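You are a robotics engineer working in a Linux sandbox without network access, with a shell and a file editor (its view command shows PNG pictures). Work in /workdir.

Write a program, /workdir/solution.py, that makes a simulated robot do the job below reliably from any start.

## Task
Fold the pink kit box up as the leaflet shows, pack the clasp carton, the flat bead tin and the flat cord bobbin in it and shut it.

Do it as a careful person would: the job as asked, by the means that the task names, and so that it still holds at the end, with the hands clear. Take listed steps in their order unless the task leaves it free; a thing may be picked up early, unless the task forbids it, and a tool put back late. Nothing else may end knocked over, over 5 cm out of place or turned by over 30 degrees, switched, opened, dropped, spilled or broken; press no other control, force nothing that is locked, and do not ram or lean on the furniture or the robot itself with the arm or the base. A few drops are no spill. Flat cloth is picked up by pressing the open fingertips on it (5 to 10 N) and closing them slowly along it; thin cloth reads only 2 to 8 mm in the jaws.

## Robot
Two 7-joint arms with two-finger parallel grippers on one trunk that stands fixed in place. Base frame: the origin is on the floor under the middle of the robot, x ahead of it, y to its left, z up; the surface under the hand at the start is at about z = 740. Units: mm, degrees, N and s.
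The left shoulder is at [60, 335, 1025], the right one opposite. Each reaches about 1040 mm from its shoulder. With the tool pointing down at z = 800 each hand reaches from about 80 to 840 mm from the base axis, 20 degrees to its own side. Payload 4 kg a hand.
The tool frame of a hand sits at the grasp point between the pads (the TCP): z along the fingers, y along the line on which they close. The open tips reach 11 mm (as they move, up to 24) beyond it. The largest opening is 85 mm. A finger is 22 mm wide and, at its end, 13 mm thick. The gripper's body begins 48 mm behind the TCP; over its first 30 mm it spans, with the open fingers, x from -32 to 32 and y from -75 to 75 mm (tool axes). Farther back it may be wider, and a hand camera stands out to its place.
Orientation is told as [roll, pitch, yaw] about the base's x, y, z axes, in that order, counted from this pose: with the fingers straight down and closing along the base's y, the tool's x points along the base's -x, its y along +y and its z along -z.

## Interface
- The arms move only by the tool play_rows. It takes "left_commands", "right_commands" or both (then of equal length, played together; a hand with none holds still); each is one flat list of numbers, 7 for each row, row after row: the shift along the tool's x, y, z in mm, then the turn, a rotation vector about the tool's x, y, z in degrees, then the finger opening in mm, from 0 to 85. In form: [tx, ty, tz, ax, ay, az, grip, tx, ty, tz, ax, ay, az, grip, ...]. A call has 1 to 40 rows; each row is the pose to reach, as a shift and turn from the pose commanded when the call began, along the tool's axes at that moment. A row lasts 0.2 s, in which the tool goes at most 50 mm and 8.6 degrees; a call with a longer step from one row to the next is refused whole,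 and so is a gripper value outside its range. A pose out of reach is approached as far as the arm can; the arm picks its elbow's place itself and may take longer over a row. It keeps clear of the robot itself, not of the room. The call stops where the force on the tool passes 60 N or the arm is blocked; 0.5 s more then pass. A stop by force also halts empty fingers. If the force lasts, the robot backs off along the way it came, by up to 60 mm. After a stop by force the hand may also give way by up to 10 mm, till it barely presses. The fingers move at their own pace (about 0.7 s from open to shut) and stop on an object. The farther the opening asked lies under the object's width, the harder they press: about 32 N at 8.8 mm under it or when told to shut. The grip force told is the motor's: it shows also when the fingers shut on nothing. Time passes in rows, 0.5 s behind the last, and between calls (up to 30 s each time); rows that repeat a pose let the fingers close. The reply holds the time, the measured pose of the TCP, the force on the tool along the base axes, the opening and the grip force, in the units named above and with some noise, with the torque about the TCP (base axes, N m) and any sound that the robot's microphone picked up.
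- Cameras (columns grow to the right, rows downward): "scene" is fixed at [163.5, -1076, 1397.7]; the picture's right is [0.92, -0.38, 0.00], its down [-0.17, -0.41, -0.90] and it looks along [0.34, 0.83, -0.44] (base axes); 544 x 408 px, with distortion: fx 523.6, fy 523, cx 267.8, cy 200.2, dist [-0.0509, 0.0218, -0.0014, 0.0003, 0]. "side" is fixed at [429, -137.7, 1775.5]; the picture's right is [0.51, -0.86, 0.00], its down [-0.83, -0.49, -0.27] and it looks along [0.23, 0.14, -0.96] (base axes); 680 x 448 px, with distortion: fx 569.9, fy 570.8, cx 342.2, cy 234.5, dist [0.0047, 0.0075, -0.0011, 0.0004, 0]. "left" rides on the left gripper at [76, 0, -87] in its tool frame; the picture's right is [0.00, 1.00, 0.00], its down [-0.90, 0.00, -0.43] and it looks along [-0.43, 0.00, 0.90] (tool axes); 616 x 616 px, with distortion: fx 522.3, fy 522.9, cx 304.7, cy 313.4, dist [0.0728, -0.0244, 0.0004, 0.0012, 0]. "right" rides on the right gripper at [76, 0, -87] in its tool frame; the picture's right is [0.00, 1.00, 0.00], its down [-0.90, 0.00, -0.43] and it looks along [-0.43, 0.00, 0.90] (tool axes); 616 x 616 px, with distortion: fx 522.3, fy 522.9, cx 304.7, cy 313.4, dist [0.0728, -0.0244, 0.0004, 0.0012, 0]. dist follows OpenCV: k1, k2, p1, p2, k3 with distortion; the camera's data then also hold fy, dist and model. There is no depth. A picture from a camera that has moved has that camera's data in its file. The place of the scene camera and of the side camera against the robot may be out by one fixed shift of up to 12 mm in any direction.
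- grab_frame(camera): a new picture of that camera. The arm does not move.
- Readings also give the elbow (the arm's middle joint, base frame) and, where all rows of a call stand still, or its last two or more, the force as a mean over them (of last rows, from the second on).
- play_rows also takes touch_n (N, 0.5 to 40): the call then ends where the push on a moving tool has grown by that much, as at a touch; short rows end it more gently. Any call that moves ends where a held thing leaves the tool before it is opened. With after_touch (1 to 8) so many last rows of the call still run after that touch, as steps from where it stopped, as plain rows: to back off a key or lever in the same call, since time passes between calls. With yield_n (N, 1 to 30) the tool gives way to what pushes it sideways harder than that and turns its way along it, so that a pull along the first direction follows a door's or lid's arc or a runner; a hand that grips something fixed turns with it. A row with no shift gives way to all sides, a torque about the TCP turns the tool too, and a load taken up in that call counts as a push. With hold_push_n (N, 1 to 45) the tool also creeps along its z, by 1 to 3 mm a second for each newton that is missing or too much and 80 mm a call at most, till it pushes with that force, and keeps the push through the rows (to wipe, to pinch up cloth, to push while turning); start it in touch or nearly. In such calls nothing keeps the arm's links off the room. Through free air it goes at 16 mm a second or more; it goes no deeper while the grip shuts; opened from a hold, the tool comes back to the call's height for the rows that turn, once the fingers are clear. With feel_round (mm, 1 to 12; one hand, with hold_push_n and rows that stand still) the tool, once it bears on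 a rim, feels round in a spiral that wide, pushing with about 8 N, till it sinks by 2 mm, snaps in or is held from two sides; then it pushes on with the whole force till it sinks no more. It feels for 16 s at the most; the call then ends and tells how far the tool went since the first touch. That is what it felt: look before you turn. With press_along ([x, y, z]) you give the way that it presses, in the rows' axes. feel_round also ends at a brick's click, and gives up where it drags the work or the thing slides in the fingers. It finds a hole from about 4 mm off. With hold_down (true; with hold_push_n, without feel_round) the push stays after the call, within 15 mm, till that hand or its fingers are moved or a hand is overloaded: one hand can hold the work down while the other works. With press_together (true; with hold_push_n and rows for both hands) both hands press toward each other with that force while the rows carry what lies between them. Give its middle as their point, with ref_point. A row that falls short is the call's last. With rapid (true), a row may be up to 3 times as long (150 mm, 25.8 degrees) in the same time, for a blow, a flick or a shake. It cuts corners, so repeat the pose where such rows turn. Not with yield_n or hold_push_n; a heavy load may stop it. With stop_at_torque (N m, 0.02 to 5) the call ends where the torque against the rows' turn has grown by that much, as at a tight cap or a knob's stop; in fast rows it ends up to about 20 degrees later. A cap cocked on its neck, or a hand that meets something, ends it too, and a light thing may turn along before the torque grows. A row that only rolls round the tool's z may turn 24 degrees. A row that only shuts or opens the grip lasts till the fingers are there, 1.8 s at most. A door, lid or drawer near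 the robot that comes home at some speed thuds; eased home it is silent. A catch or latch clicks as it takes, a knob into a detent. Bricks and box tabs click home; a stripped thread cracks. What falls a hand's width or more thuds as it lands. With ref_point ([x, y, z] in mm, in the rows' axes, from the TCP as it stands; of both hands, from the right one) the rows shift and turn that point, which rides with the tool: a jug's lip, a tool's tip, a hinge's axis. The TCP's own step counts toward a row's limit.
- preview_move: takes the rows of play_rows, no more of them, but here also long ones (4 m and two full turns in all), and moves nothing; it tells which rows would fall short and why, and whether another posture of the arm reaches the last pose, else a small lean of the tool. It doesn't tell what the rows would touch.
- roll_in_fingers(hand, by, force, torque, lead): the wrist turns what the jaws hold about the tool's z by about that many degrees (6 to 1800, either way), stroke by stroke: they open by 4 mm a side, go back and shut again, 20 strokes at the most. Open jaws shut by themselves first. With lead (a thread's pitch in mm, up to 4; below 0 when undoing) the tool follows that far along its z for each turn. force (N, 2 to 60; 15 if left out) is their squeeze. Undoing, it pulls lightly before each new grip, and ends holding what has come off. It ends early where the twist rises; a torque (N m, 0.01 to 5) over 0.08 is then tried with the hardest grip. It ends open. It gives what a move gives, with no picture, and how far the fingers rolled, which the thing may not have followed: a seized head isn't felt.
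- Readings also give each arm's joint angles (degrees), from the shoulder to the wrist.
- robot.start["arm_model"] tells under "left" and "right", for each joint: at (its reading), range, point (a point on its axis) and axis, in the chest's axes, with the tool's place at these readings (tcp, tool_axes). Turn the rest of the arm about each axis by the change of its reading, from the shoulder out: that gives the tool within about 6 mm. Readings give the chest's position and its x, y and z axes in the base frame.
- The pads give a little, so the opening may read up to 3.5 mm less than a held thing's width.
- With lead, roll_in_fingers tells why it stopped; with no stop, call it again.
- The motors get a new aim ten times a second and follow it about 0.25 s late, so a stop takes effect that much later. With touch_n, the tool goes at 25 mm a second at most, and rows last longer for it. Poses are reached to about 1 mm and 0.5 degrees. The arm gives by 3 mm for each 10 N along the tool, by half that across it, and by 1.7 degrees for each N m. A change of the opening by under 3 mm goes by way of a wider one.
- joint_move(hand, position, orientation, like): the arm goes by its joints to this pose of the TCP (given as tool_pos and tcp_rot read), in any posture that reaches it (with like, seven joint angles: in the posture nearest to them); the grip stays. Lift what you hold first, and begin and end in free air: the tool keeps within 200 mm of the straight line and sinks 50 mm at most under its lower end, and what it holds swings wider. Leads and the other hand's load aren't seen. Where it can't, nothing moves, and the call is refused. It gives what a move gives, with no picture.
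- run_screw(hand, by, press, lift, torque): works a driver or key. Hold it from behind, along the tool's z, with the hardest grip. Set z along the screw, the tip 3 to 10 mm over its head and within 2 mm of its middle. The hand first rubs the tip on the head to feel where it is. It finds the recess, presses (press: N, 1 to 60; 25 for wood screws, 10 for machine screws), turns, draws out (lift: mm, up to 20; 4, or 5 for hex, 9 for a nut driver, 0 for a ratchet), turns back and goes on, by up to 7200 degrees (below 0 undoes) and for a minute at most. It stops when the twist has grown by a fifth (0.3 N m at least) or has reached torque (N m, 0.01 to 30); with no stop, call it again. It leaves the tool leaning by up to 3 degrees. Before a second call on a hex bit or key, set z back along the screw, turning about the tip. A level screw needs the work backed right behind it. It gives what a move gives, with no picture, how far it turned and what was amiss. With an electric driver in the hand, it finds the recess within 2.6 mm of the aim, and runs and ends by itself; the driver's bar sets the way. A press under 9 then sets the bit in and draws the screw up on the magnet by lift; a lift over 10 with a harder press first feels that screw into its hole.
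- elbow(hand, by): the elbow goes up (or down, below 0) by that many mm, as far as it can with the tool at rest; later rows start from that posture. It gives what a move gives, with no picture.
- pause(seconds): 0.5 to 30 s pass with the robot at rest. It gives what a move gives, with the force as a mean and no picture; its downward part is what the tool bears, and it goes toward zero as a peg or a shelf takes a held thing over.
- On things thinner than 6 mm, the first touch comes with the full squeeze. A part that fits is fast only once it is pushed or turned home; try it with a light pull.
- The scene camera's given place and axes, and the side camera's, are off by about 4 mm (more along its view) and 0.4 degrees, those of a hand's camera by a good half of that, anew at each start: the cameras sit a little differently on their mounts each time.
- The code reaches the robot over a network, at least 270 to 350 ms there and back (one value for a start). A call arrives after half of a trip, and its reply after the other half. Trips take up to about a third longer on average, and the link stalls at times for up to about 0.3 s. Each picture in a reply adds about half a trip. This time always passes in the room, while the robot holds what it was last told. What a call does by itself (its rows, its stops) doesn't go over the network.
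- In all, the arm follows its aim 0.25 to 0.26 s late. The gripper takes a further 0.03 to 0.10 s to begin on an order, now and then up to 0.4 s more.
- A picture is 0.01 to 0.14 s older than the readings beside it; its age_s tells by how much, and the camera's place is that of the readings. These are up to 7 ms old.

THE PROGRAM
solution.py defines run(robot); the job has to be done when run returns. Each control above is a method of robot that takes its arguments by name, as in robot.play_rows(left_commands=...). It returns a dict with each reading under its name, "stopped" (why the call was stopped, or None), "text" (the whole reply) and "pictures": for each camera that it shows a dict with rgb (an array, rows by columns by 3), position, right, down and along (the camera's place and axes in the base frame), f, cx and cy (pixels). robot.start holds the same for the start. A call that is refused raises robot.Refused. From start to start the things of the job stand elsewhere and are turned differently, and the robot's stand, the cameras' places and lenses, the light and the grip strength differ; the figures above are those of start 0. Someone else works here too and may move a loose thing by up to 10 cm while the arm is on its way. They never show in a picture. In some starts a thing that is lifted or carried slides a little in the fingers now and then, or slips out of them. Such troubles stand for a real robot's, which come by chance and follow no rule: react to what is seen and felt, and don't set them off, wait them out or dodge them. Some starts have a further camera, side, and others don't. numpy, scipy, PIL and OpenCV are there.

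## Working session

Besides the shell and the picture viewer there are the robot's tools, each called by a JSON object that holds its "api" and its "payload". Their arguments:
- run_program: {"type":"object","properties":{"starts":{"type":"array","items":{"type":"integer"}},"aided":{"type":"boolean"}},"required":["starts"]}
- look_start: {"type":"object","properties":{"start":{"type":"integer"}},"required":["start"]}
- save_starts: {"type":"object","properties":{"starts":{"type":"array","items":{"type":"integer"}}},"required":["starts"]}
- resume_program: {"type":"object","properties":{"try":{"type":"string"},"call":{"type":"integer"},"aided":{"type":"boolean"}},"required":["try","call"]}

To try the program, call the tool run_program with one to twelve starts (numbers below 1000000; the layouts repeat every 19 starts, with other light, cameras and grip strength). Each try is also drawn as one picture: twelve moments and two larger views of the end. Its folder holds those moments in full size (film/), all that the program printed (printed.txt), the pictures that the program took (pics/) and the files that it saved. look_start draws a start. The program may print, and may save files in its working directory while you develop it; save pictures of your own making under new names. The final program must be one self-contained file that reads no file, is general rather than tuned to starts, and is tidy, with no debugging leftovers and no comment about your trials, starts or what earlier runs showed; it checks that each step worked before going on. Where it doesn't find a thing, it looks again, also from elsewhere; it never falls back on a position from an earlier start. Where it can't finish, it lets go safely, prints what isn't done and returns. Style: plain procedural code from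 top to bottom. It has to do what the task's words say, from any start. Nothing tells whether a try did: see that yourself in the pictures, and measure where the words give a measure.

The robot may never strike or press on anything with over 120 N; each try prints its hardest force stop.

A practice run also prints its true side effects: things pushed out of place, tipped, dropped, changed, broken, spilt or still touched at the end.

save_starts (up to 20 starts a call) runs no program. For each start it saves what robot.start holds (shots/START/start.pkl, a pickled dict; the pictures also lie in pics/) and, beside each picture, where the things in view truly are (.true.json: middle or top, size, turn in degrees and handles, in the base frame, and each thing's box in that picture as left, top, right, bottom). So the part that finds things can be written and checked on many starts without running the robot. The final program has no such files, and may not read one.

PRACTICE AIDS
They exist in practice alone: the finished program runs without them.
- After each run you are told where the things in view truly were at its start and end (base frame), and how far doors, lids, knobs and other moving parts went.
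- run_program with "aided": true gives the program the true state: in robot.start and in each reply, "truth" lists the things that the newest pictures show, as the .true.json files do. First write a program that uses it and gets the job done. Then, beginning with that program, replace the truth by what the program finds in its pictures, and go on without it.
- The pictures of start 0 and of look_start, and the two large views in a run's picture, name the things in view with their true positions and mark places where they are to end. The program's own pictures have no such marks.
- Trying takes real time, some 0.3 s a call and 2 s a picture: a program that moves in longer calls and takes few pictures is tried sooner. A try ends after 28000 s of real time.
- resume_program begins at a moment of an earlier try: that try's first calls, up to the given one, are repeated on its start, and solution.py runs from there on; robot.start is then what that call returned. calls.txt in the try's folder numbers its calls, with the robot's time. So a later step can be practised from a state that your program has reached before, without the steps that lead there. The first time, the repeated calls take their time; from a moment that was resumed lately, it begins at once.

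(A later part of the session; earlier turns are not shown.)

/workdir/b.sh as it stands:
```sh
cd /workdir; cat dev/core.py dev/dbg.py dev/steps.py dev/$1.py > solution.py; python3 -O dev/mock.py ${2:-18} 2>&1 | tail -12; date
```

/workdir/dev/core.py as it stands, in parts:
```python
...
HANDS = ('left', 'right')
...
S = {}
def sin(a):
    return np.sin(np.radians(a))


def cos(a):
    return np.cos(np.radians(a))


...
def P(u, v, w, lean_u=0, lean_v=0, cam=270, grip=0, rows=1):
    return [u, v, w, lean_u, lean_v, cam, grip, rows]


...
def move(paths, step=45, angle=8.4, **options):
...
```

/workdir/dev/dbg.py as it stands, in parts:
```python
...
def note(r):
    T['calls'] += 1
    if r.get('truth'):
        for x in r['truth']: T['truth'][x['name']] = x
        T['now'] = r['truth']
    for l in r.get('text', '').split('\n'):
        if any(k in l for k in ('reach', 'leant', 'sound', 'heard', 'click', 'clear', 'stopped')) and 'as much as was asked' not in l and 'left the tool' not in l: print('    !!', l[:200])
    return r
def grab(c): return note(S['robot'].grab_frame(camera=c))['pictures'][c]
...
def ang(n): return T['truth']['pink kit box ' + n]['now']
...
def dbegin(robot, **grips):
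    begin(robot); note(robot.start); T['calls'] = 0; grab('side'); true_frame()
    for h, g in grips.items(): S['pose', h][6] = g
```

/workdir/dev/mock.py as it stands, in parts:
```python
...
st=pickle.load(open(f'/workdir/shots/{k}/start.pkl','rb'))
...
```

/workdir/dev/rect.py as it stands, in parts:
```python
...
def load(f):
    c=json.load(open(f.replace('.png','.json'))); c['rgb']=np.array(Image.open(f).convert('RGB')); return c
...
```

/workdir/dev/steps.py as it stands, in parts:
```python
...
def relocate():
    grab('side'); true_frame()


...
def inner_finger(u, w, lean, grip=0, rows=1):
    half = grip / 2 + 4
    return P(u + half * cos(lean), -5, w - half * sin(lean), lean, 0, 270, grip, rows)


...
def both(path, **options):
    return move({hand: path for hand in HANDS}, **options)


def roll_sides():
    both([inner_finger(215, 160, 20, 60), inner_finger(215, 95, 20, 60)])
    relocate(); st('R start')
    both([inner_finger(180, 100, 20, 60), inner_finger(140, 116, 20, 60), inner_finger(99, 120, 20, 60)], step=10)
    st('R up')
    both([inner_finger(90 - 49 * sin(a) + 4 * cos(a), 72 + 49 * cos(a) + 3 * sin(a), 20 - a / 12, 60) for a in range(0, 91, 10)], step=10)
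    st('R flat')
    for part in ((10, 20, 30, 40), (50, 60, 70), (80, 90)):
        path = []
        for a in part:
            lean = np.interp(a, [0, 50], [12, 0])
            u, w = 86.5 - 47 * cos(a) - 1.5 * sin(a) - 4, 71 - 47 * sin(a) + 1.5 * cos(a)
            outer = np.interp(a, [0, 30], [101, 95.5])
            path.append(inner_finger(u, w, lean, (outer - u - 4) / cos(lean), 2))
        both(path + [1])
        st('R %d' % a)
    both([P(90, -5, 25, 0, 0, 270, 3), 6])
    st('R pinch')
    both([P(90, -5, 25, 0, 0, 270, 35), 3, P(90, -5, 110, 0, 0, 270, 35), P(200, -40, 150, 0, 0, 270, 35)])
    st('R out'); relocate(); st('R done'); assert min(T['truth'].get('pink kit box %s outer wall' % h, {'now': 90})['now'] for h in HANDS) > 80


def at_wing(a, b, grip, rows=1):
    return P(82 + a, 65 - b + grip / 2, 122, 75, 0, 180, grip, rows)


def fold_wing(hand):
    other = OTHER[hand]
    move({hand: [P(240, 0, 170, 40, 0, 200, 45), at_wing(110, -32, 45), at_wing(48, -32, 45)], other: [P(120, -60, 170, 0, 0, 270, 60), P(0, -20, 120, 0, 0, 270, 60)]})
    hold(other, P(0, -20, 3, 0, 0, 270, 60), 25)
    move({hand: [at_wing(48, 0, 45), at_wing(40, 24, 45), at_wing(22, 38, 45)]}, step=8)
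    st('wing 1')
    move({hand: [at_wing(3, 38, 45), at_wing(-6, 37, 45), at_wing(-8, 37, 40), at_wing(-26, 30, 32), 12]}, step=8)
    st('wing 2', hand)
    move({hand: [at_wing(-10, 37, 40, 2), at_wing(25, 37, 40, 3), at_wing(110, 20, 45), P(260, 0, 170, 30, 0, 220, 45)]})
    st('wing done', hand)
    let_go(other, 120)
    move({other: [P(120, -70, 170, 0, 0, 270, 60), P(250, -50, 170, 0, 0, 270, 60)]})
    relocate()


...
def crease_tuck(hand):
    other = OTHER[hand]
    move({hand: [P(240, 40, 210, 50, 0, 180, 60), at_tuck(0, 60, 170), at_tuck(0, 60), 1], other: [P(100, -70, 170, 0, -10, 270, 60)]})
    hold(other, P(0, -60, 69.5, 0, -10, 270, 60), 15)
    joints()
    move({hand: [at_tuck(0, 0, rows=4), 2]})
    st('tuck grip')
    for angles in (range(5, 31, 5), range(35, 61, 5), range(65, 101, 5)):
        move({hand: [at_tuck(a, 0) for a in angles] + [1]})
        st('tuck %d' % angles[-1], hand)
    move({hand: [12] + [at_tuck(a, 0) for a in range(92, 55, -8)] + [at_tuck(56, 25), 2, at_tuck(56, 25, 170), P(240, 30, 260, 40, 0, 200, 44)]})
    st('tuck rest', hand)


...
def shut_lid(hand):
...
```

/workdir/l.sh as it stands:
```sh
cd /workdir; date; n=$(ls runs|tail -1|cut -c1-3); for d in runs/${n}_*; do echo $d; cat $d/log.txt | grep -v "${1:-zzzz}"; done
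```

```bash
cd /workdir
python3 - <<'E'
s=open('dev/steps.py').read()
a=s.index("    for part in ((10, 20, 30, 40), (50, 60, 70), (80, 90)):");b=s.index("def at_wing")
s=s[:a]+'''    path = []
    for a in range(10, 71, 10):
        lean = np.interp(a, [0, 50], [12, 0])
        u, w = 86.5 - 47 * cos(a) - 1.5 * sin(a) - 4, 71 - 47 * sin(a) + 1.5 * cos(a)
        outer = np.interp(a, [0, 30], [101, 95.5])
        path.append(inner_finger(u, w, lean, (outer - u - 4) / cos(lean), 2))
    both(path + [1])
    st('R 70')
    lock_sides()


def astride_wall(grip, w, rows=2):
    return P(min(95.5 - grip / 2, 89.7), -5, w, 0, 0, 270, grip, rows)


def lock_sides():
    for hand in HANDS:
        move({hand: [astride_wall(20, 27), astride_wall(15, 25), astride_wall(7, 24), 3, astride_wall(7, 18), astride_wall(7, 13), 2]})
        st('lock', hand)
        move({hand: [astride_wall(12, 22), astride_wall(24, 30)]})
    both([astride_wall(24, 82), astride_wall(0, 82), 2, P(89, -5, 73, 0, 0, 270), P(88.5, -5, 62, 0, 0, 270, 0, 5), 3])
    st('press top')
    both([P(89, -5, 90, 0, 0, 270, 0, 3), P(200, -40, 150, 0, 0, 270, 35)])
    relocate(); st('R done')


'''+s[b:]
open('dev/steps.py','w').write(s)
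E
cat > dev/e9.py <<'E'


def run(robot):
    dbegin(robot, right=26, left=26)
    lock_sides()
    fold_wing('left')
    fold_wing('right')
    grab('scene')
    crease_tuck('right')
    shut_lid('right')
    grab('scene')
E
sh b.sh e9
```

```text
ok 58 calls 160 s
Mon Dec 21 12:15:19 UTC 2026
```

{"api": "resume_program", "payload": {"try": "runs/031_start18", "call": 116, "aided": true}}

```text
start 18: the program ran to its end; ended at 496 s after 67 calls; force stops 5, the hardest at 88 N; side effects: none; picture: runs/034_start18/film.png
truly, at the start (base frame, mm): pink kit box middle [464.0, -50.0, 741.0], turned -88.0 degrees; clasp carton middle [706.0, -337.0, 748.0], turned 125.0 degrees; pink kit box inside top [468.0, -49.0, 743.0], turned -88.0 degrees; flat bead tin middle [619.0, -238.0, 748.0], turned -6.0 degrees; flat cord bobbin middle [652.0, 243.0, 748.0], turned 74.0 degrees; pink kit box left inner wall middle [455.0, 153.0, 741.0], turned to 0.0 degrees (shut 90.0, open 0.0); pink kit box left wall top middle [457.0, 116.0, 741.0], turned to 0.0 degrees (shut 90.0, open 0.0); pink kit box left outer wall middle [458.0, 78.0, 741.0], turned to -0.0 degrees (shut 90.0, open 0.0); pink kit box left back ear middle [546.0, 68.0, 741.0], turned to 0.0 degrees (shut 90.0, open 0.0); pink kit box left lid wing middle [634.0, 65.0, 741.0], turned to 0.0 degrees (shut 90.0, open 0.0); pink kit box left front ear middle [372.0, 60.0, 741.0], turned to -0.0 degrees (shut 90.0, open 0.0); pink kit box right inner wall middle [472.0, -253.0, 741.0], turned to 0.0 degrees (shut 90.0, open 0.0); pink kit box right wall top middle [471.0, -215.0, 741.0], turned to 0.0 degrees (shut 90.0, open 0.0); pink kit box right outer wall middle [469.0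, -178.0, 741.0], turned to -0.0 degrees (shut 90.0, open 0.0); pink kit box back wall middle [552.0, -46.0, 741.0], turned to -0.0 degrees (shut 90.0, open 0.0); pink kit box right front ear middle [381.0, -167.0, 741.0], turned to -0.0 degrees (shut 90.0, open 0.0)
truly, at the end (base frame, mm): pink kit box middle [328.0, -29.0, 795.0], turned -37.0 degrees; clasp carton middle [706.0, -337.0, 748.0], turned 125.0 degrees; pink kit box inside top [329.0, -27.0, 791.0], turned -37.0 degrees; flat bead tin middle [619.0, -238.0, 748.0], turned -6.0 degrees; flat cord bobbin middle [652.0, 243.0, 748.0], turned 74.0 degrees; pink kit box right wall top middle [474.0, -83.0, 800.0], turned to 33.6 degrees (shut 90.0, open 0.0); pink kit box right inner wall middle [482.0, -48.0, 804.0], turned to 46.8 degrees (shut 90.0, open 0.0); pink kit box right outer wall middle [437.0, -85.0, 798.0], turned to 37.1 degrees (shut 90.0, open 0.0); pink kit box right front ear middle [416.0, -59.0, 828.0], turned to 92.1 degrees (shut 90.0, open 0.0); pink kit box left front ear middle [273.0, 49.0, 828.0], turned to 89.5 degrees (shut 90.0, open 0.0); pink kit box left outer wall middle [274.0, 55.0, 799.0], turned to 89.7 degrees (shut 90.0, open 0.0); pink kit box left inner wall middle [281.0, 52.0, 799.0], turned to 100.6 degrees (shut 90.0, open 0.0); pink kit box left wall top middle [297.0, 81.0, 803.0], turned to 78.7 degrees (shut 90.0, open 0.0); pink kit box front wall middle [344.0, -7.0, 852.0], turned to 91.1 degrees (shut 90.0, open 0.0); pink kit box right lid wing middle [490.0, 9.0, 742.0], turned to 1.0 degrees (shut 90.0, open 0.0); pink kit box left lid wing middle [319.0, 138.0, 742.0], turned to 0.5 degrees (shut 90.0, open 0.0)
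truly, parts that move: pink kit box left inner wall turns from 90 (shut) to 0 (open) degrees: 0 at the start, 0 to 102.6 on the way, 100.6 at the end; pink kit box left wall top turns from 90 (shut) to 0 (open) degrees: 0 at the start, 0 to 90.2 on the way, 78.7 at the end; pink kit box left outer wall turns from 90 (shut) to 0 (open) degrees: -0 at the start, -0 to 90.4 on the way, 89.7 at the end; pink kit box left back ear turns from 90 (shut) to 0 (open) degrees: 0 at the start, 0 to 0 on the way, 0 at the end; pink kit box left lid wing turns from 90 (shut) to 0 (open) degrees: 0 at the start, 0 to 1.1 on the way, 0.5 at the end; pink kit box left front ear turns from 90 (shut) to 0 (open) degrees: -0 at the start, -0 to 90 on the way, 89.5 at the end; pink kit box right inner wall turns from 90 (shut) to 0 (open) degrees: 0 at the start, 0 to 112.1 on the way, 46.8 at the end; pink kit box right wall top turns from 90 (shut) to 0 (open) degrees: 0 at the start, 0 to 90.1 on the way, 33.6 at the end
```

```bash
sh /workdir/l.sh "    hold"
```

```text
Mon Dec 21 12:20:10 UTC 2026
runs/034_start18
lock #2 t324 | l [87.9 -4.1 26.7] F[ 2 -5 27] g15.0 | bw=84 fw=84 lfe=89 liw=98 low=90 lwt=74 rfe=89 riw=71 row=89 rwt=90 box [-1  0  1] 0 t0
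lock #4 t330 | r [87.6 -4.6 26.3] F[ 1 -4 28] g15.5 | liw=101 lwt=78 riw=98 rwt=74 box [0 1 1] 0 t0
press top #6 t336 | l [91.6 -1.2 70. ] F[ 5  3 13] g10.2 | r [88.5 -7.9 71.3] F[ 5 -7 17] g9.4 | liw=103 riw=112 rwt=68 box [  0 -31  37] 3 t41
    !! stopped in row 6 (right hand): the arm was blocked (hand on something outside); the commanded pose is now the measured one
R done #8 t338 | l [ 95.6  31.5 154. ] F[-4 -1  0] g36.2 | r [ 97.5  17.1 153.2] F[-5 -1  0] g35.6 | riw=101 box [  0   0 119] 0 t36
    !! stopped in row 4 (right hand): the force on the tool passed its limit at 88 N (the readings are from after the stop); the commanded pose is now the measured one
    !! stopped in row 9 (right hand): the force on the tool passed its limit at 69 N (the readings are from after the stop); the commanded pose is now the measured one
    !! stopped in row 8 (right hand): the force on the tool passed its limit at 67 N (the readings are from after the stop); the commanded pose is now the measured one
    !! stopped in row 8 (right hand): the force on the tool passed its limit at 70 N (the readings are from after the stop); the commanded pose is now the measured one
    !! stopped in row 7 (right hand): the force on the tool passed its limit at 72 N (the readings are from after the stop); the commanded pose is now the measured one
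wing 1 #16 t359 | l [105.2  49.5 120.1] F[0 0 0] g44.7 | r [-6.3 -6.2 67. ] F[3 0 9] g68.1 | bw=91 fw=91 lid=4 liw=101 rfe=88 riw=63 row=41 rwt=49 box [ -6 -99  60] 40 t95
wing 2 #17 t365 | l [ 57.6  51.3 120.5] F[0 0 0] g32.0 |  box [ -6 -99  60] 40 t95
wing done #18 t368 | l [262.8   0.  167.5] F[1 0 0] g45.0 |  box [ -6 -99  60] 40 t95
    !! right hand out of reach, approached as far as the arm can: row 11 (row 11: joint 6 at its end (1 is at the shoulder); short by 6.0 mm and 2.0 degrees)
wing 1 #27 t389 | l [ -2.  -26.   11.8] F[-1 -2 26] g60.4 | r [104.3  46.6 121. ] F[0 0 3] g45.2 | bw=89 row=36 box [-1  1 55] -1 t86
wing 2 #29 t395 | r [ 60.2  52.8 124.9] F[7 4 6] g32.5 | bw=82 rfe=102 riw=60 row=41 box [-17   0  54] 10 t78
wing done #30 t400 | r [259.4  -0.9 169.4] F[0 0 0] g45.2 | lid=-0 rfe=92 riw=47 row=37 rwt=34 box [-13   1  55] 12 t81
    !! right hand out of reach, approached as far as the arm can: row 6 (row 6: joint 6 at its end (1 is at the shoulder); short by 13.0 mm and 9.0 degrees)
   J l [ 48  47 -31  92  36  58  27] el [ 267  103 1312] r [ -5  72 -57  30  10 117 117] el [ 459 -374 1158]
tuck grip #41 t419 | l [ -0.  -60.8  48.3] F[ 0 -1  1] g60.4 | r [ 61.5  65.5 210.3] F[0 0 0] |  box [ 0  0 55] 0 t82
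tuck 30 #42 t421 | r [ 61.5  47.2 206.1] F[0 1 0] |  box [ 0  0 55] 0 t82
tuck 60 #43 t424 | r [ 62.5  34.3 192.4] F[0 1 0] |  box [ 0  0 55] 0 t82
tuck 100 #44 t426 | r [ 61.1  30.2 167.9] F[0 0 1] |  box [ 0  0 55] 0 t82
    !! right hand out of reach, approached as far as the arm can: row 23 (row 23: joint 6 at its end (1 is at the shoulder); short by 33.0 mm and 0.0 degrees)
tuck rest #45 t432 | r [137.1  35.8 194.2] F[0 1 0] g24.9 |  box [ 0  0 55] 0 t82
tuck down #50 t448 | r [ -0.3  45.9 156.9] F[-1  0  1] g44.0 |  box [ 0  0 55] 0 t82
tuck pinch #51 t455 | r [ -0.5  63.7 131.5] F[ 0 -1  0] g6.4 |  box [ 0  0 55] 0 t82
tuck open #52 t457 | r [  0.5  44.6 156.4] F[0 0 0] g44.3 |  box [ 0  0 55] 0 t82
held #57 t466 | l [ 99.4 -33.9  50.5] F[-1 -1  1] g19.5 | r [  0.5  44.6 156.3] F[-1  0 -1] g44.3 |  box [ 0  0 55] 0 t82
lid 25 #58 t469 | r [  0.7   7.2 140.2] F[0 0 0] g44.3 |  box [ 0  0 55] 0 t82
lid 50 #59 t472 | r [ -0.7 -10.2 112.8] F[0 1 3] g47.7 |  box [ 0 -1 55] 0 t82
lid 62 #60 t474 | r [ -1.1  -7.5 110.2] F[ 1  4 21] g53.3 | bw=84 box [ 0  0 55] 0 t83
lid 74 #61 t477 | r [ -1.4 -16.   90.6] F[2 0 8] g61.2 | bw=82 box [ -1 -12  50] -4 t65
lid shut #62 t485 | r [ -0.3 -28.   81.8] F[ 2  1 26] g75.3 |  box [  0 -13  49] -5 t63
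lid free #63 t489 | r [  0.2 -33.4 127.7] F[0 0 0] g70.2 |  box [ 2 10 55] -5 t83
end #66 t495 | l [247.2 -62.4 196.4] F[0 0 0] g19.5 | r [245.6  11.  198.5] F[ 0 -1 -1] g70.2 |  box [ 0  0 55] 0 t83
```

```bash
cd /workdir; python3 - <<'E'
s=open('dev/steps.py').read()
a=s.index("def lock_sides");b=s.index("    both([astride_wall(24, 82)")
s=s[:a]+'''def lock_sides():
    for hand in HANDS:
        S['clicks'] = 0
        for attempt in range(3):
            move({hand: [astride_wall(20, 27), astride_wall(15, 26), astride_wall(3.5 - attempt, 26), 4]})
            st('pinch', hand)
            if S['reply'][hand + '_grip_width'] < 11.5:
                move({hand: [astride_wall(7, 26, 1), 3, astride_wall(7, 19), astride_wall(7, 13), 2]})
            st('lock', hand)
            if S['clicks']:
                break
        assert S['clicks']
        move({hand: [astride_wall(12, 22), astride_wall(24, 30)]})
'''+s[b:]
s=s.replace("""    st('wing done', hand)
""","""    st('wing done', hand); assert ang(hand + ' lid wing') > 40
""")
s=s.replace("""    st('tuck rest', hand)
""","""    st('tuck rest', hand); assert ang('tuck flap') > 35
""")
open('dev/steps.py','w').write(s)
s=open('dev/core.py').read()
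s=s.replace("""        note(r)
""","""        note(r)
        S['clicks'] = S.get('clicks', 0) + r['text'].count('click')
""")
open('dev/core.py','w').write(s)
E
sh b.sh e9
```

```text
ok 68 calls 187 s
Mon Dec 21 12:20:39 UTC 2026
```

{"api": "resume_program", "payload": {"try": "runs/031_start18", "call": 116, "aided": true}}

```text
start 18: the program ran to its end; ended at 484 s after 65 calls; force stops 1, the hardest at 62 N; side effects: none; picture: runs/035_start18/film.png
truly, at the start (base frame, mm): pink kit box middle [464.0, -50.0, 741.0], turned -88.0 degrees; clasp carton middle [706.0, -337.0, 748.0], turned 125.0 degrees; pink kit box inside top [468.0, -49.0, 743.0], turned -88.0 degrees; flat bead tin middle [619.0, -238.0, 748.0], turned -6.0 degrees; flat cord bobbin middle [652.0, 243.0, 748.0], turned 74.0 degrees; pink kit box left inner wall middle [455.0, 153.0, 741.0], turned to 0.0 degrees (shut 90.0, open 0.0); pink kit box left wall top middle [457.0, 116.0, 741.0], turned to 0.0 degrees (shut 90.0, open 0.0); pink kit box left outer wall middle [458.0, 78.0, 741.0], turned to -0.0 degrees (shut 90.0, open 0.0); pink kit box left back ear middle [546.0, 68.0, 741.0], turned to 0.0 degrees (shut 90.0, open 0.0); pink kit box left lid wing middle [634.0, 65.0, 741.0], turned to 0.0 degrees (shut 90.0, open 0.0); pink kit box left front ear middle [372.0, 60.0, 741.0], turned to -0.0 degrees (shut 90.0, open 0.0); pink kit box right inner wall middle [472.0, -253.0, 741.0], turned to 0.0 degrees (shut 90.0, open 0.0); pink kit box right wall top middle [471.0, -215.0, 741.0], turned to 0.0 degrees (shut 90.0, open 0.0); pink kit box right outer wall middle [469.0, -178.0, 741.0], turned to -0.0 degrees (shut 90.0, open 0.0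); pink kit box back wall middle [552.0, -46.0, 741.0], turned to -0.0 degrees (shut 90.0, open 0.0); pink kit box right front ear middle [381.0, -167.0, 741.0], turned to -0.0 degrees (shut 90.0, open 0.0)
truly, at the end (base frame, mm): pink kit box middle [457.0, -51.0, 742.0], turned -110.0 degrees; clasp carton middle [706.0, -337.0, 748.0], turned 125.0 degrees; pink kit box inside top [461.0, -53.0, 743.0], turned -110.0 degrees; flat bead tin middle [619.0, -238.0, 748.0], turned -6.0 degrees; flat cord bobbin middle [652.0, 243.0, 748.0], turned 74.0 degrees; pink kit box right lid wing middle [444.0, -144.0, 858.0], turned to 67.7 degrees (shut 90.0, open 0.0); pink kit box left lid wing middle [508.0, 27.0, 858.0], turned to 68.7 degrees (shut 90.0, open 0.0); pink kit box right wall top middle [426.0, -136.0, 810.0], turned to 94.9 degrees (shut 90.0, open 0.0); pink kit box right outer wall middle [424.0, -139.0, 776.0], turned to 89.6 degrees (shut 90.0, open 0.0); pink kit box left wall top middle [488.0, 33.0, 810.0], turned to 93.9 degrees (shut 90.0, open 0.0); pink kit box right inner wall middle [427.0, -133.0, 776.0], turned to 85.5 degrees (shut 90.0, open 0.0); pink kit box tuck flap middle [462.0, -53.0, 902.0], turned to 101.3 degrees (shut 90.0, open 0.0); pink kit box right front ear middle [395.0, -124.0, 777.0], turned to 89.5 degrees (shut 90.0, open 0.0); pink kit box lid middle [498.0, -66.0, 862.0], turned to 8.7 degrees (shut 90.0, open 0.0); pink kit box left front ear middle [457.0, 45.0, 777.0], turned to 89.5 degrees (shut 90.0, open 0.0); pink kit box left outer wall middle [489.0, 37.0, 776.0], turned to 89.6 degrees (shut 90.0, open 0.0)
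truly, parts that move: pink kit box left inner wall turns from 90 (shut) to 0 (open) degrees: 0 at the start, 0 to 109.4 on the way, 85.5 at the end; pink kit box left wall top turns from 90 (shut) to 0 (open) degrees: 0 at the start, 0 to 93.9 on the way, 93.9 at the end; pink kit box left outer wall turns from 90 (shut) to 0 (open) degrees: -0 at the start, -0 to 90.5 on the way, 89.6 at the end; pink kit box left back ear turns from 90 (shut) to 0 (open) degrees: 0 at the start, 0 to 89.5 on the way, 89.5 at the end; pink kit box left lid wing turns from 90 (shut) to 0 (open) degrees: 0 at the start, 0 to 134.3 on the way, 68.7 at the end; pink kit box left front ear turns from 90 (shut) to 0 (open) degrees: -0 at the start, -0 to 91.1 on the way, 89.5 at the end; pink kit box right inner wall turns from 90 (shut) to 0 (open) degrees: 0 at the start, 0 to 109.6 on the way, 85.5 at the end; pink kit box right wall top turns from 90 (shut) to 0 (open) degrees: 0 at the start, 0 to 94.9 on the way, 94.9 at the end
```

```bash
sh /workdir/l.sh "    hold"
```

```text
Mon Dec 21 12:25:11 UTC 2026
runs/035_start18
pinch #2 t324 | l [89.8 -4.6 27.2] F[-2  1  4] g9.2 | bw=84 fw=84 lfe=90 liw=109 low=90 lwt=71 rfe=89 riw=70 row=89 rwt=90 box [0 0 2] 0 t0
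    !! heard: click, click
lock #3 t327 | l [89.  -4.5 25.6] F[ 3 -4 26] g9.6 | liw=100 lwt=80 box [1 0 1] 0 t0
pinch #5 t332 | r [89.5 -5.5 26.7] F[-2  0  4] g9.1 | riw=110 rwt=70 box [-1  0  2] 0 t0
    !! heard: click, click
lock #6 t335 | r [89.1 -5.3 24.9] F[ 4 -5 26] g9.6 | riw=100 rwt=80 box [-1  0  1] 0 t0
press top #8 t341 | l [88.4 -5.  71.4] F[ 5 -3 19] | r [87.6 -4.9 71.7] F[ 3 -3 21] | lfe=91 liw=92 lwt=88 rfe=91 riw=93 rwt=87 box [-1 -4  1] 0 t0
R done #10 t343 | l [201.9 -36.7 151.3] F[0 0 0] g34.8 | r [199.3 -36.8 151.7] F[-1  0  0] g34.9 | lfe=89 rfe=89 box [0 0 1] 0 t0
wing 1 #17 t360 | l [105.2  48.6 121.9] F[0 1 0] g45.0 | r [ -0.7 -20.1   1.9] F[ 1  0 24] g62.3 | llw=65 box [ 0 -1  1] 0 t0
wing 2 #18 t366 | l [ 56.3  50.2 121.8] F[2 0 0] g32.4 | llw=134 box [ 0 -1  1] 0 t0
wing done #19 t370 | l [259.7  -0.9 170.1] F[0 0 1] g44.5 |  box [ 0 -1  1] 0 t0
wing 1 #29 t391 | l [ -0.  -21.4   1.9] F[ 2 -2 23] g62.0 | r [105.   49.5 121.9] F[1 1 0] g44.3 | bw=86 rlw=64 box [0 0 1] 0 t0
wing 2 #30 t396 | r [ 57.3  49.9 121.4] F[ 1 -1  0] g31.7 | rlw=133 box [0 0 1] 0 t0
wing done #31 t400 | r [260.5  -0.1 168.8] F[ 0  1 -1] g45.1 |  box [0 0 1] 0 t0
   J l [ 30  44 -38  98  47  50  87] el [ 312  193 1330] r [-50  99 -85  94   6  47  96] el [ 317 -656  964]
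tuck grip #40 t417 | l [  0.7 -62.4  69. ] F[ 1 -1 13] g60.6 | r [ 62.5  66.8 209.2] F[ 0 -2  0] g3.0 | rlw=74 tf=4 box [0 0 2] 0 t1
tuck 30 #41 t419 | r [ 62.4  48.6 204.8] F[ 0 -3 -1] g3.0 | tf=32 box [0 1 2] 0 t0
tuck 60 #42 t421 | r [ 62.3  36.2 192.1] F[ 2 -1  1] g3.0 | tf=62 box [0 1 2] 0 t0
tuck 100 #43 t424 | r [ 63.   30.7 174.1] F[ 0 -4 14] g3.0 | lid=24 lwt=90 riw=89 rwt=91 tf=73 box [-3 50  9] 3 t7
tuck rest #44 t431 | r [240.4  30.8 260.2] F[0 1 0] g44.0 | lid=10 liw=89 rlw=72 box [ 1 21  1] -13 t0
tuck down #49 t444 | r [  0.   45.8 162.5] F[ 2 -3 11] g44.9 | bw=84 lbe=89 lid=24 llw=73 tf=109 box [0 0 3] 0 t1
tuck pinch #50 t451 | r [  0.5  64.2 132. ] F[1 0 3] g8.8 | lid=11 tf=172 box [0 1 6] 0 t5
tuck open #51 t453 | r [  0.7  44.8 156.2] F[1 0 0] g43.8 | tf=110 box [ 0 11  1] 0 t0
held #55 t460 | l [ 99.9 -33.1  66.6] F[ 2  1 15] g20.6 | r [  0.6  44.8 156.3] F[-1 -1  0] g43.8 |  box [ 0 12  1] 0 t0
lid 25 #56 t464 | r [  2.7  11.3 141.3] F[3 3 4] g45.2 | lid=21 tf=113 box [4 0 2] -7 t0
lid 50 #57 t468 | r [  2.7  -3.5 118.1] F[ 6  6 12] g49.8 | bw=89 llw=72 lwt=92 tf=138 box [  8 -25   1] -19 t0
lid 62 #58 t470 | r [  1.5  -3.7 109.8] F[ 6 10 18] g53.9 | rlw=70 rwt=92 tf=140 box [  8 -25   1] -19 t0
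lid 74 #59 t472 | r [  1.4  -5.1 101.2] F[ 6 12 24] g59.6 | bw=91 llw=70 tf=136 box [  8 -25   1] -19 t0
    !! stopped in row 10 (right hand): the force on the tool passed its limit at 62 N (the readings are from after the stop); the commanded pose is now the measured one
lid shut #60 t474 | r [  1.5 -14.6 104.8] F[2 0 6] g70.9 | lid=18 liw=86 lwt=94 rlw=68 tf=126 box [  9 -30   1] -20 t0
lid free #61 t478 | r [  0.7 -14.  163.1] F[0 0 0] g70.1 | lid=9 rwt=95 tf=101 box [ 10 -24   2] -9 t0
end #64 t483 | l [260.1 -45.9 202.7] F[ 0 -1 -1] g20.1 | r [232.9  62.8 198.5] F[0 1 0] g70.1 | riw=86 box [0 0 2] 0 t0
```

```bash
cd /workdir && ls && cat b.sh && cat l.sh && cat dev/core.py && cat dev/dbg.py
```

```text
b.sh
dev
l.sh
pics
runs
shots
solution.py
start0
sum.py
cd /workdir; cat dev/core.py dev/dbg.py dev/steps.py dev/$1.py > solution.py; python3 -O dev/mock.py ${2:-18} 2>&1 | tail -12; date
cd /workdir; date; n=$(ls runs|tail -1|cut -c1-3); for d in runs/${n}_*; do echo $d; cat $d/log.txt | grep -v "${1:-zzzz}"; done
import re

import numpy as np
import cv2
from scipy.spatial.transform import Rotation

HANDS = ('left', 'right')
OTHER = {'left': 'right', 'right': 'left'}
SIDE = {'left': -1, 'right': 1}
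DOWN = np.diag([-1.0, 1.0, -1.0])
S = {}


def sin(a):
    return np.sin(np.radians(a))


def cos(a):
    return np.cos(np.radians(a))


def turn(vector):
    return Rotation.from_rotvec(np.asarray(vector, float), degrees=True).as_matrix()


def tip_length(grip):
    return float(np.interp(grip, [0, 15, 30, 45, 60, 72, 85], [23.9, 24.2, 23.7, 22.1, 19.4, 16.2, 11.1]))


def P(u, v, w, lean_u=0, lean_v=0, cam=270, grip=0, rows=1):
    return [u, v, w, lean_u, lean_v, cam, grip, rows]


def to_base(hand, q):
    s = SIDE[hand]
    axes = S['axes'] @ turn([-q[4], s * q[3], 0]) @ turn([0, 0, 270 + s * (q[5] - 90)]) @ DOWN
    return S['origin'] + S['axes'] @ [s * q[0], q[1], q[2]] - axes[:, 2] * tip_length(q[6]), axes


def from_base(hand, place, axes, grip, cam_near):
    s = SIDE[hand]
    local = S['axes'].T @ axes
    up = -local[:, 2]
    flat = np.hypot(up[0], up[1])
    lean = up[:2] / max(flat, 1e-9) * np.degrees(np.arctan2(flat, up[2]))
    x = turn([lean[1], -lean[0], 0]) @ local[:, 0]
    cam = np.degrees(np.arctan2(x[1], s * x[0]))
    tip = S['axes'].T @ (place + axes[:, 2] * tip_length(grip) - S['origin'])
    return np.array([s * tip[0], tip[1], tip[2], s * lean[0], lean[1], cam_near + (cam - cam_near + 180) % 360 - 180, grip])


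def measured(hand):
    r = S['reply']
    return np.array(r[hand + '_tool_pos'], float), Rotation.from_euler('xyz', r[hand + '_tcp_rot'], degrees=True).as_matrix() @ DOWN


def where(hand):
    return from_base(hand, *measured(hand), S['reply'][hand + '_grip_width'], S['pose', hand][5])


def force(hand):
    return S['axes'].T @ S['reply'][hand + '_ft_force'] * [SIDE[hand], 1, 1]


def set_frame(centre, yaw):
    S['axes'] = turn([0, 0, yaw])
    S['origin'] = np.array([centre[0], centre[1], S['table']])
    S['yaw'] = yaw
    for hand in HANDS:
        q = S['pose', hand]
        S['pose', hand] = from_base(hand, *S['aim', hand], q[6], q[5])


def begin(robot):
    S.update(robot=robot, reply=robot.start, table=740.0)
    for hand in HANDS:
        S['aim', hand] = measured(hand)
        wrist = robot.start[hand + '_joint angles'][6]
        S['pose', hand] = np.array([0, 0, 0, 0, 0, 135 + wrist, np.clip(robot.start[hand + '_grip_width'], 0, 85)], float)
    set_frame([500, 0], -90)


def expand(hand, path, step, angle):
    q = S['pose', hand]
    out = []
    for point in path:
        if np.isscalar(point):
            out += [q] * point
            continue
        goal = np.array(point[:7], float)
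        n = int(point[7]) if len(point) > 7 else 1
        while True:
            part = [q + (goal - q) * i / n for i in range(n + 1)]
            poses = [to_base(hand, x) for x in part]
            far = max(np.linalg.norm(a[0] - b[0]) / step for a, b in zip(poses, poses[1:]))
            wide = max(np.degrees(np.arccos(np.clip((np.sum(a[1] * b[1]) - 1) / 2, -1, 1))) / angle for a, b in zip(poses, poses[1:]))
            if max(far, wide) <= 1:
                break
            n = max(n + 1, int(n * max(far, wide)))
        grip = q[6]
        for x in part[1:]:
            if abs(x[6] - grip) >= 3.5 and abs(x[6] - goal[6]) >= 3.5 or x is part[-1]:
                grip = x[6]
            x[6] = grip
        out += part[1:]
        q = goal
    return out


def move(paths, step=45, angle=8.4, **options):
    rows = {hand: expand(hand, path, step, angle) for hand, path in paths.items()}
    count = max(len(x) for x in rows.values())
    for hand in rows:
        rows[hand] += [rows[hand][-1]] * (count - len(rows[hand]))
    first = 0
    while first < count:
        commands = {}
        for hand in rows:
            place0, axes0 = S['aim', hand]
            flat = []
            for q in rows[hand][first:first + 40]:
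                place, axes = to_base(hand, q)
                flat += [*(axes0.T @ (place - place0)), *Rotation.from_matrix(axes0.T @ axes).as_rotvec(degrees=True), q[6]]
            commands[hand + '_commands'] = [round(float(x), 3) for x in flat]
        r = S['reply'] = S['robot'].play_rows(**commands, **options)
        note(r)
        S['clicks'] = S.get('clicks', 0) + r['text'].count('click')
        short = bool(r['stopped']) or 'out of reach' in r['text']
        last = min(first + 40, count) - 1
        row = re.search(r'stopped in row (\d+)', r['text'])
        if row:
            last = min(last, first + int(row.group(1)) - 1)
        for hand in rows:
            q = S['pose', hand] = rows[hand][last]
            S['aim', hand] = to_base(hand, q)
            if short or 'hold_push_n' in options:
                S['aim', hand] = measured(hand)
                S['pose', hand] = from_base(hand, *measured(hand), q[6], q[5])
        if short and 'left the tool' in r['text'] and not S.get('carrying'):
            rest = {hand: [list(q) for q in rows[hand][last:]] for hand in rows}
            return move(rest, step, angle, **options)
        if short:
            return False
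        first += 40
    return True


def hold_down(hand, newton=25):
    down = S['aim', hand][1].T @ [0, 0, -1]
    move({hand: [7]}, hold_push_n=newton, hold_down=True, press_along=[float(x) for x in down])


def raised(hand, height):
    q = S['pose', hand].copy()
    q[2] += height
    return list(q)

np.set_printoptions(precision=1, suppress=True, linewidth=200)
_LOG = open('log.txt', 'w')
T = {'truth': {}, 'now': [], 'calls': 0}
def print(*a):
    _LOG.write(' '.join(str(x) for x in a) + '\n'); _LOG.flush()
def note(r):
    T['calls'] += 1
    if r.get('truth'):
        for x in r['truth']: T['truth'][x['name']] = x
        T['now'] = r['truth']
    for l in r.get('text', '').split('\n'):
        if any(k in l for k in ('reach', 'leant', 'sound', 'heard', 'click', 'clear', 'stopped')) and 'as much as was asked' not in l and 'left the tool' not in l: print('    !!', l[:200])
    return r
def grab(c): return note(S['robot'].grab_frame(camera=c))['pictures'][c]
def true_frame():
    b = T['truth']['pink kit box']; set_frame(b['centre'], b['yaw'])
def ang(n): return T['truth']['pink kit box ' + n]['now']
def inv(p): return S['axes'].T @ (np.asarray(p, float) - S['origin'])
def angles():
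    ab = lambda n: ''.join(w[0] for w in n[13:].split()) if n[13:] != 'lid' else 'lid'
    cur = {ab(x['name']): x['now'] for x in T['now'] if 'now' in x}
    old = T.setdefault('shown', {})
    s = ' '.join(f"{k}={v:.0f}" for k, v in sorted(cur.items()) if abs(v - old.get(k, 0)) > 1.5)
    old.update({k: v for k, v in cur.items() if abs(v - old.get(k, 0)) > 1.5})
    b = [x for x in T['now'] if x['name'] == 'pink kit box']
    return s + (f" box {inv(b[0]['centre']).round().astype(int)} {b[0]['yaw']-S['yaw']:.0f} t{b[0]['tilt']}" if b else '')
def st(tag='', *hands):
    r = S['reply']
    print(tag, f"#{T['calls']} t{r['time']:.0f}", *[f"| {h[0]} {where(h)[:3]} F{force(h).round().astype(int)}" + (f" g{r[h+'_grip_width']}" if r[h+'_grip_width']>0.5 else '') for h in hands or HANDS], '|', angles())
def joints(): print('   J', *[f"{h[0]} {np.array(S['reply'][h+'_joint angles']).round().astype(int)} el {np.array(S['reply'][h+'_elbow']).round().astype(int)}" for h in HANDS])
def dbegin(robot, **grips):
    begin(robot); note(robot.start); T['calls'] = 0; grab('side'); true_frame()
    for h, g in grips.items(): S['pose', h][6] = g
```

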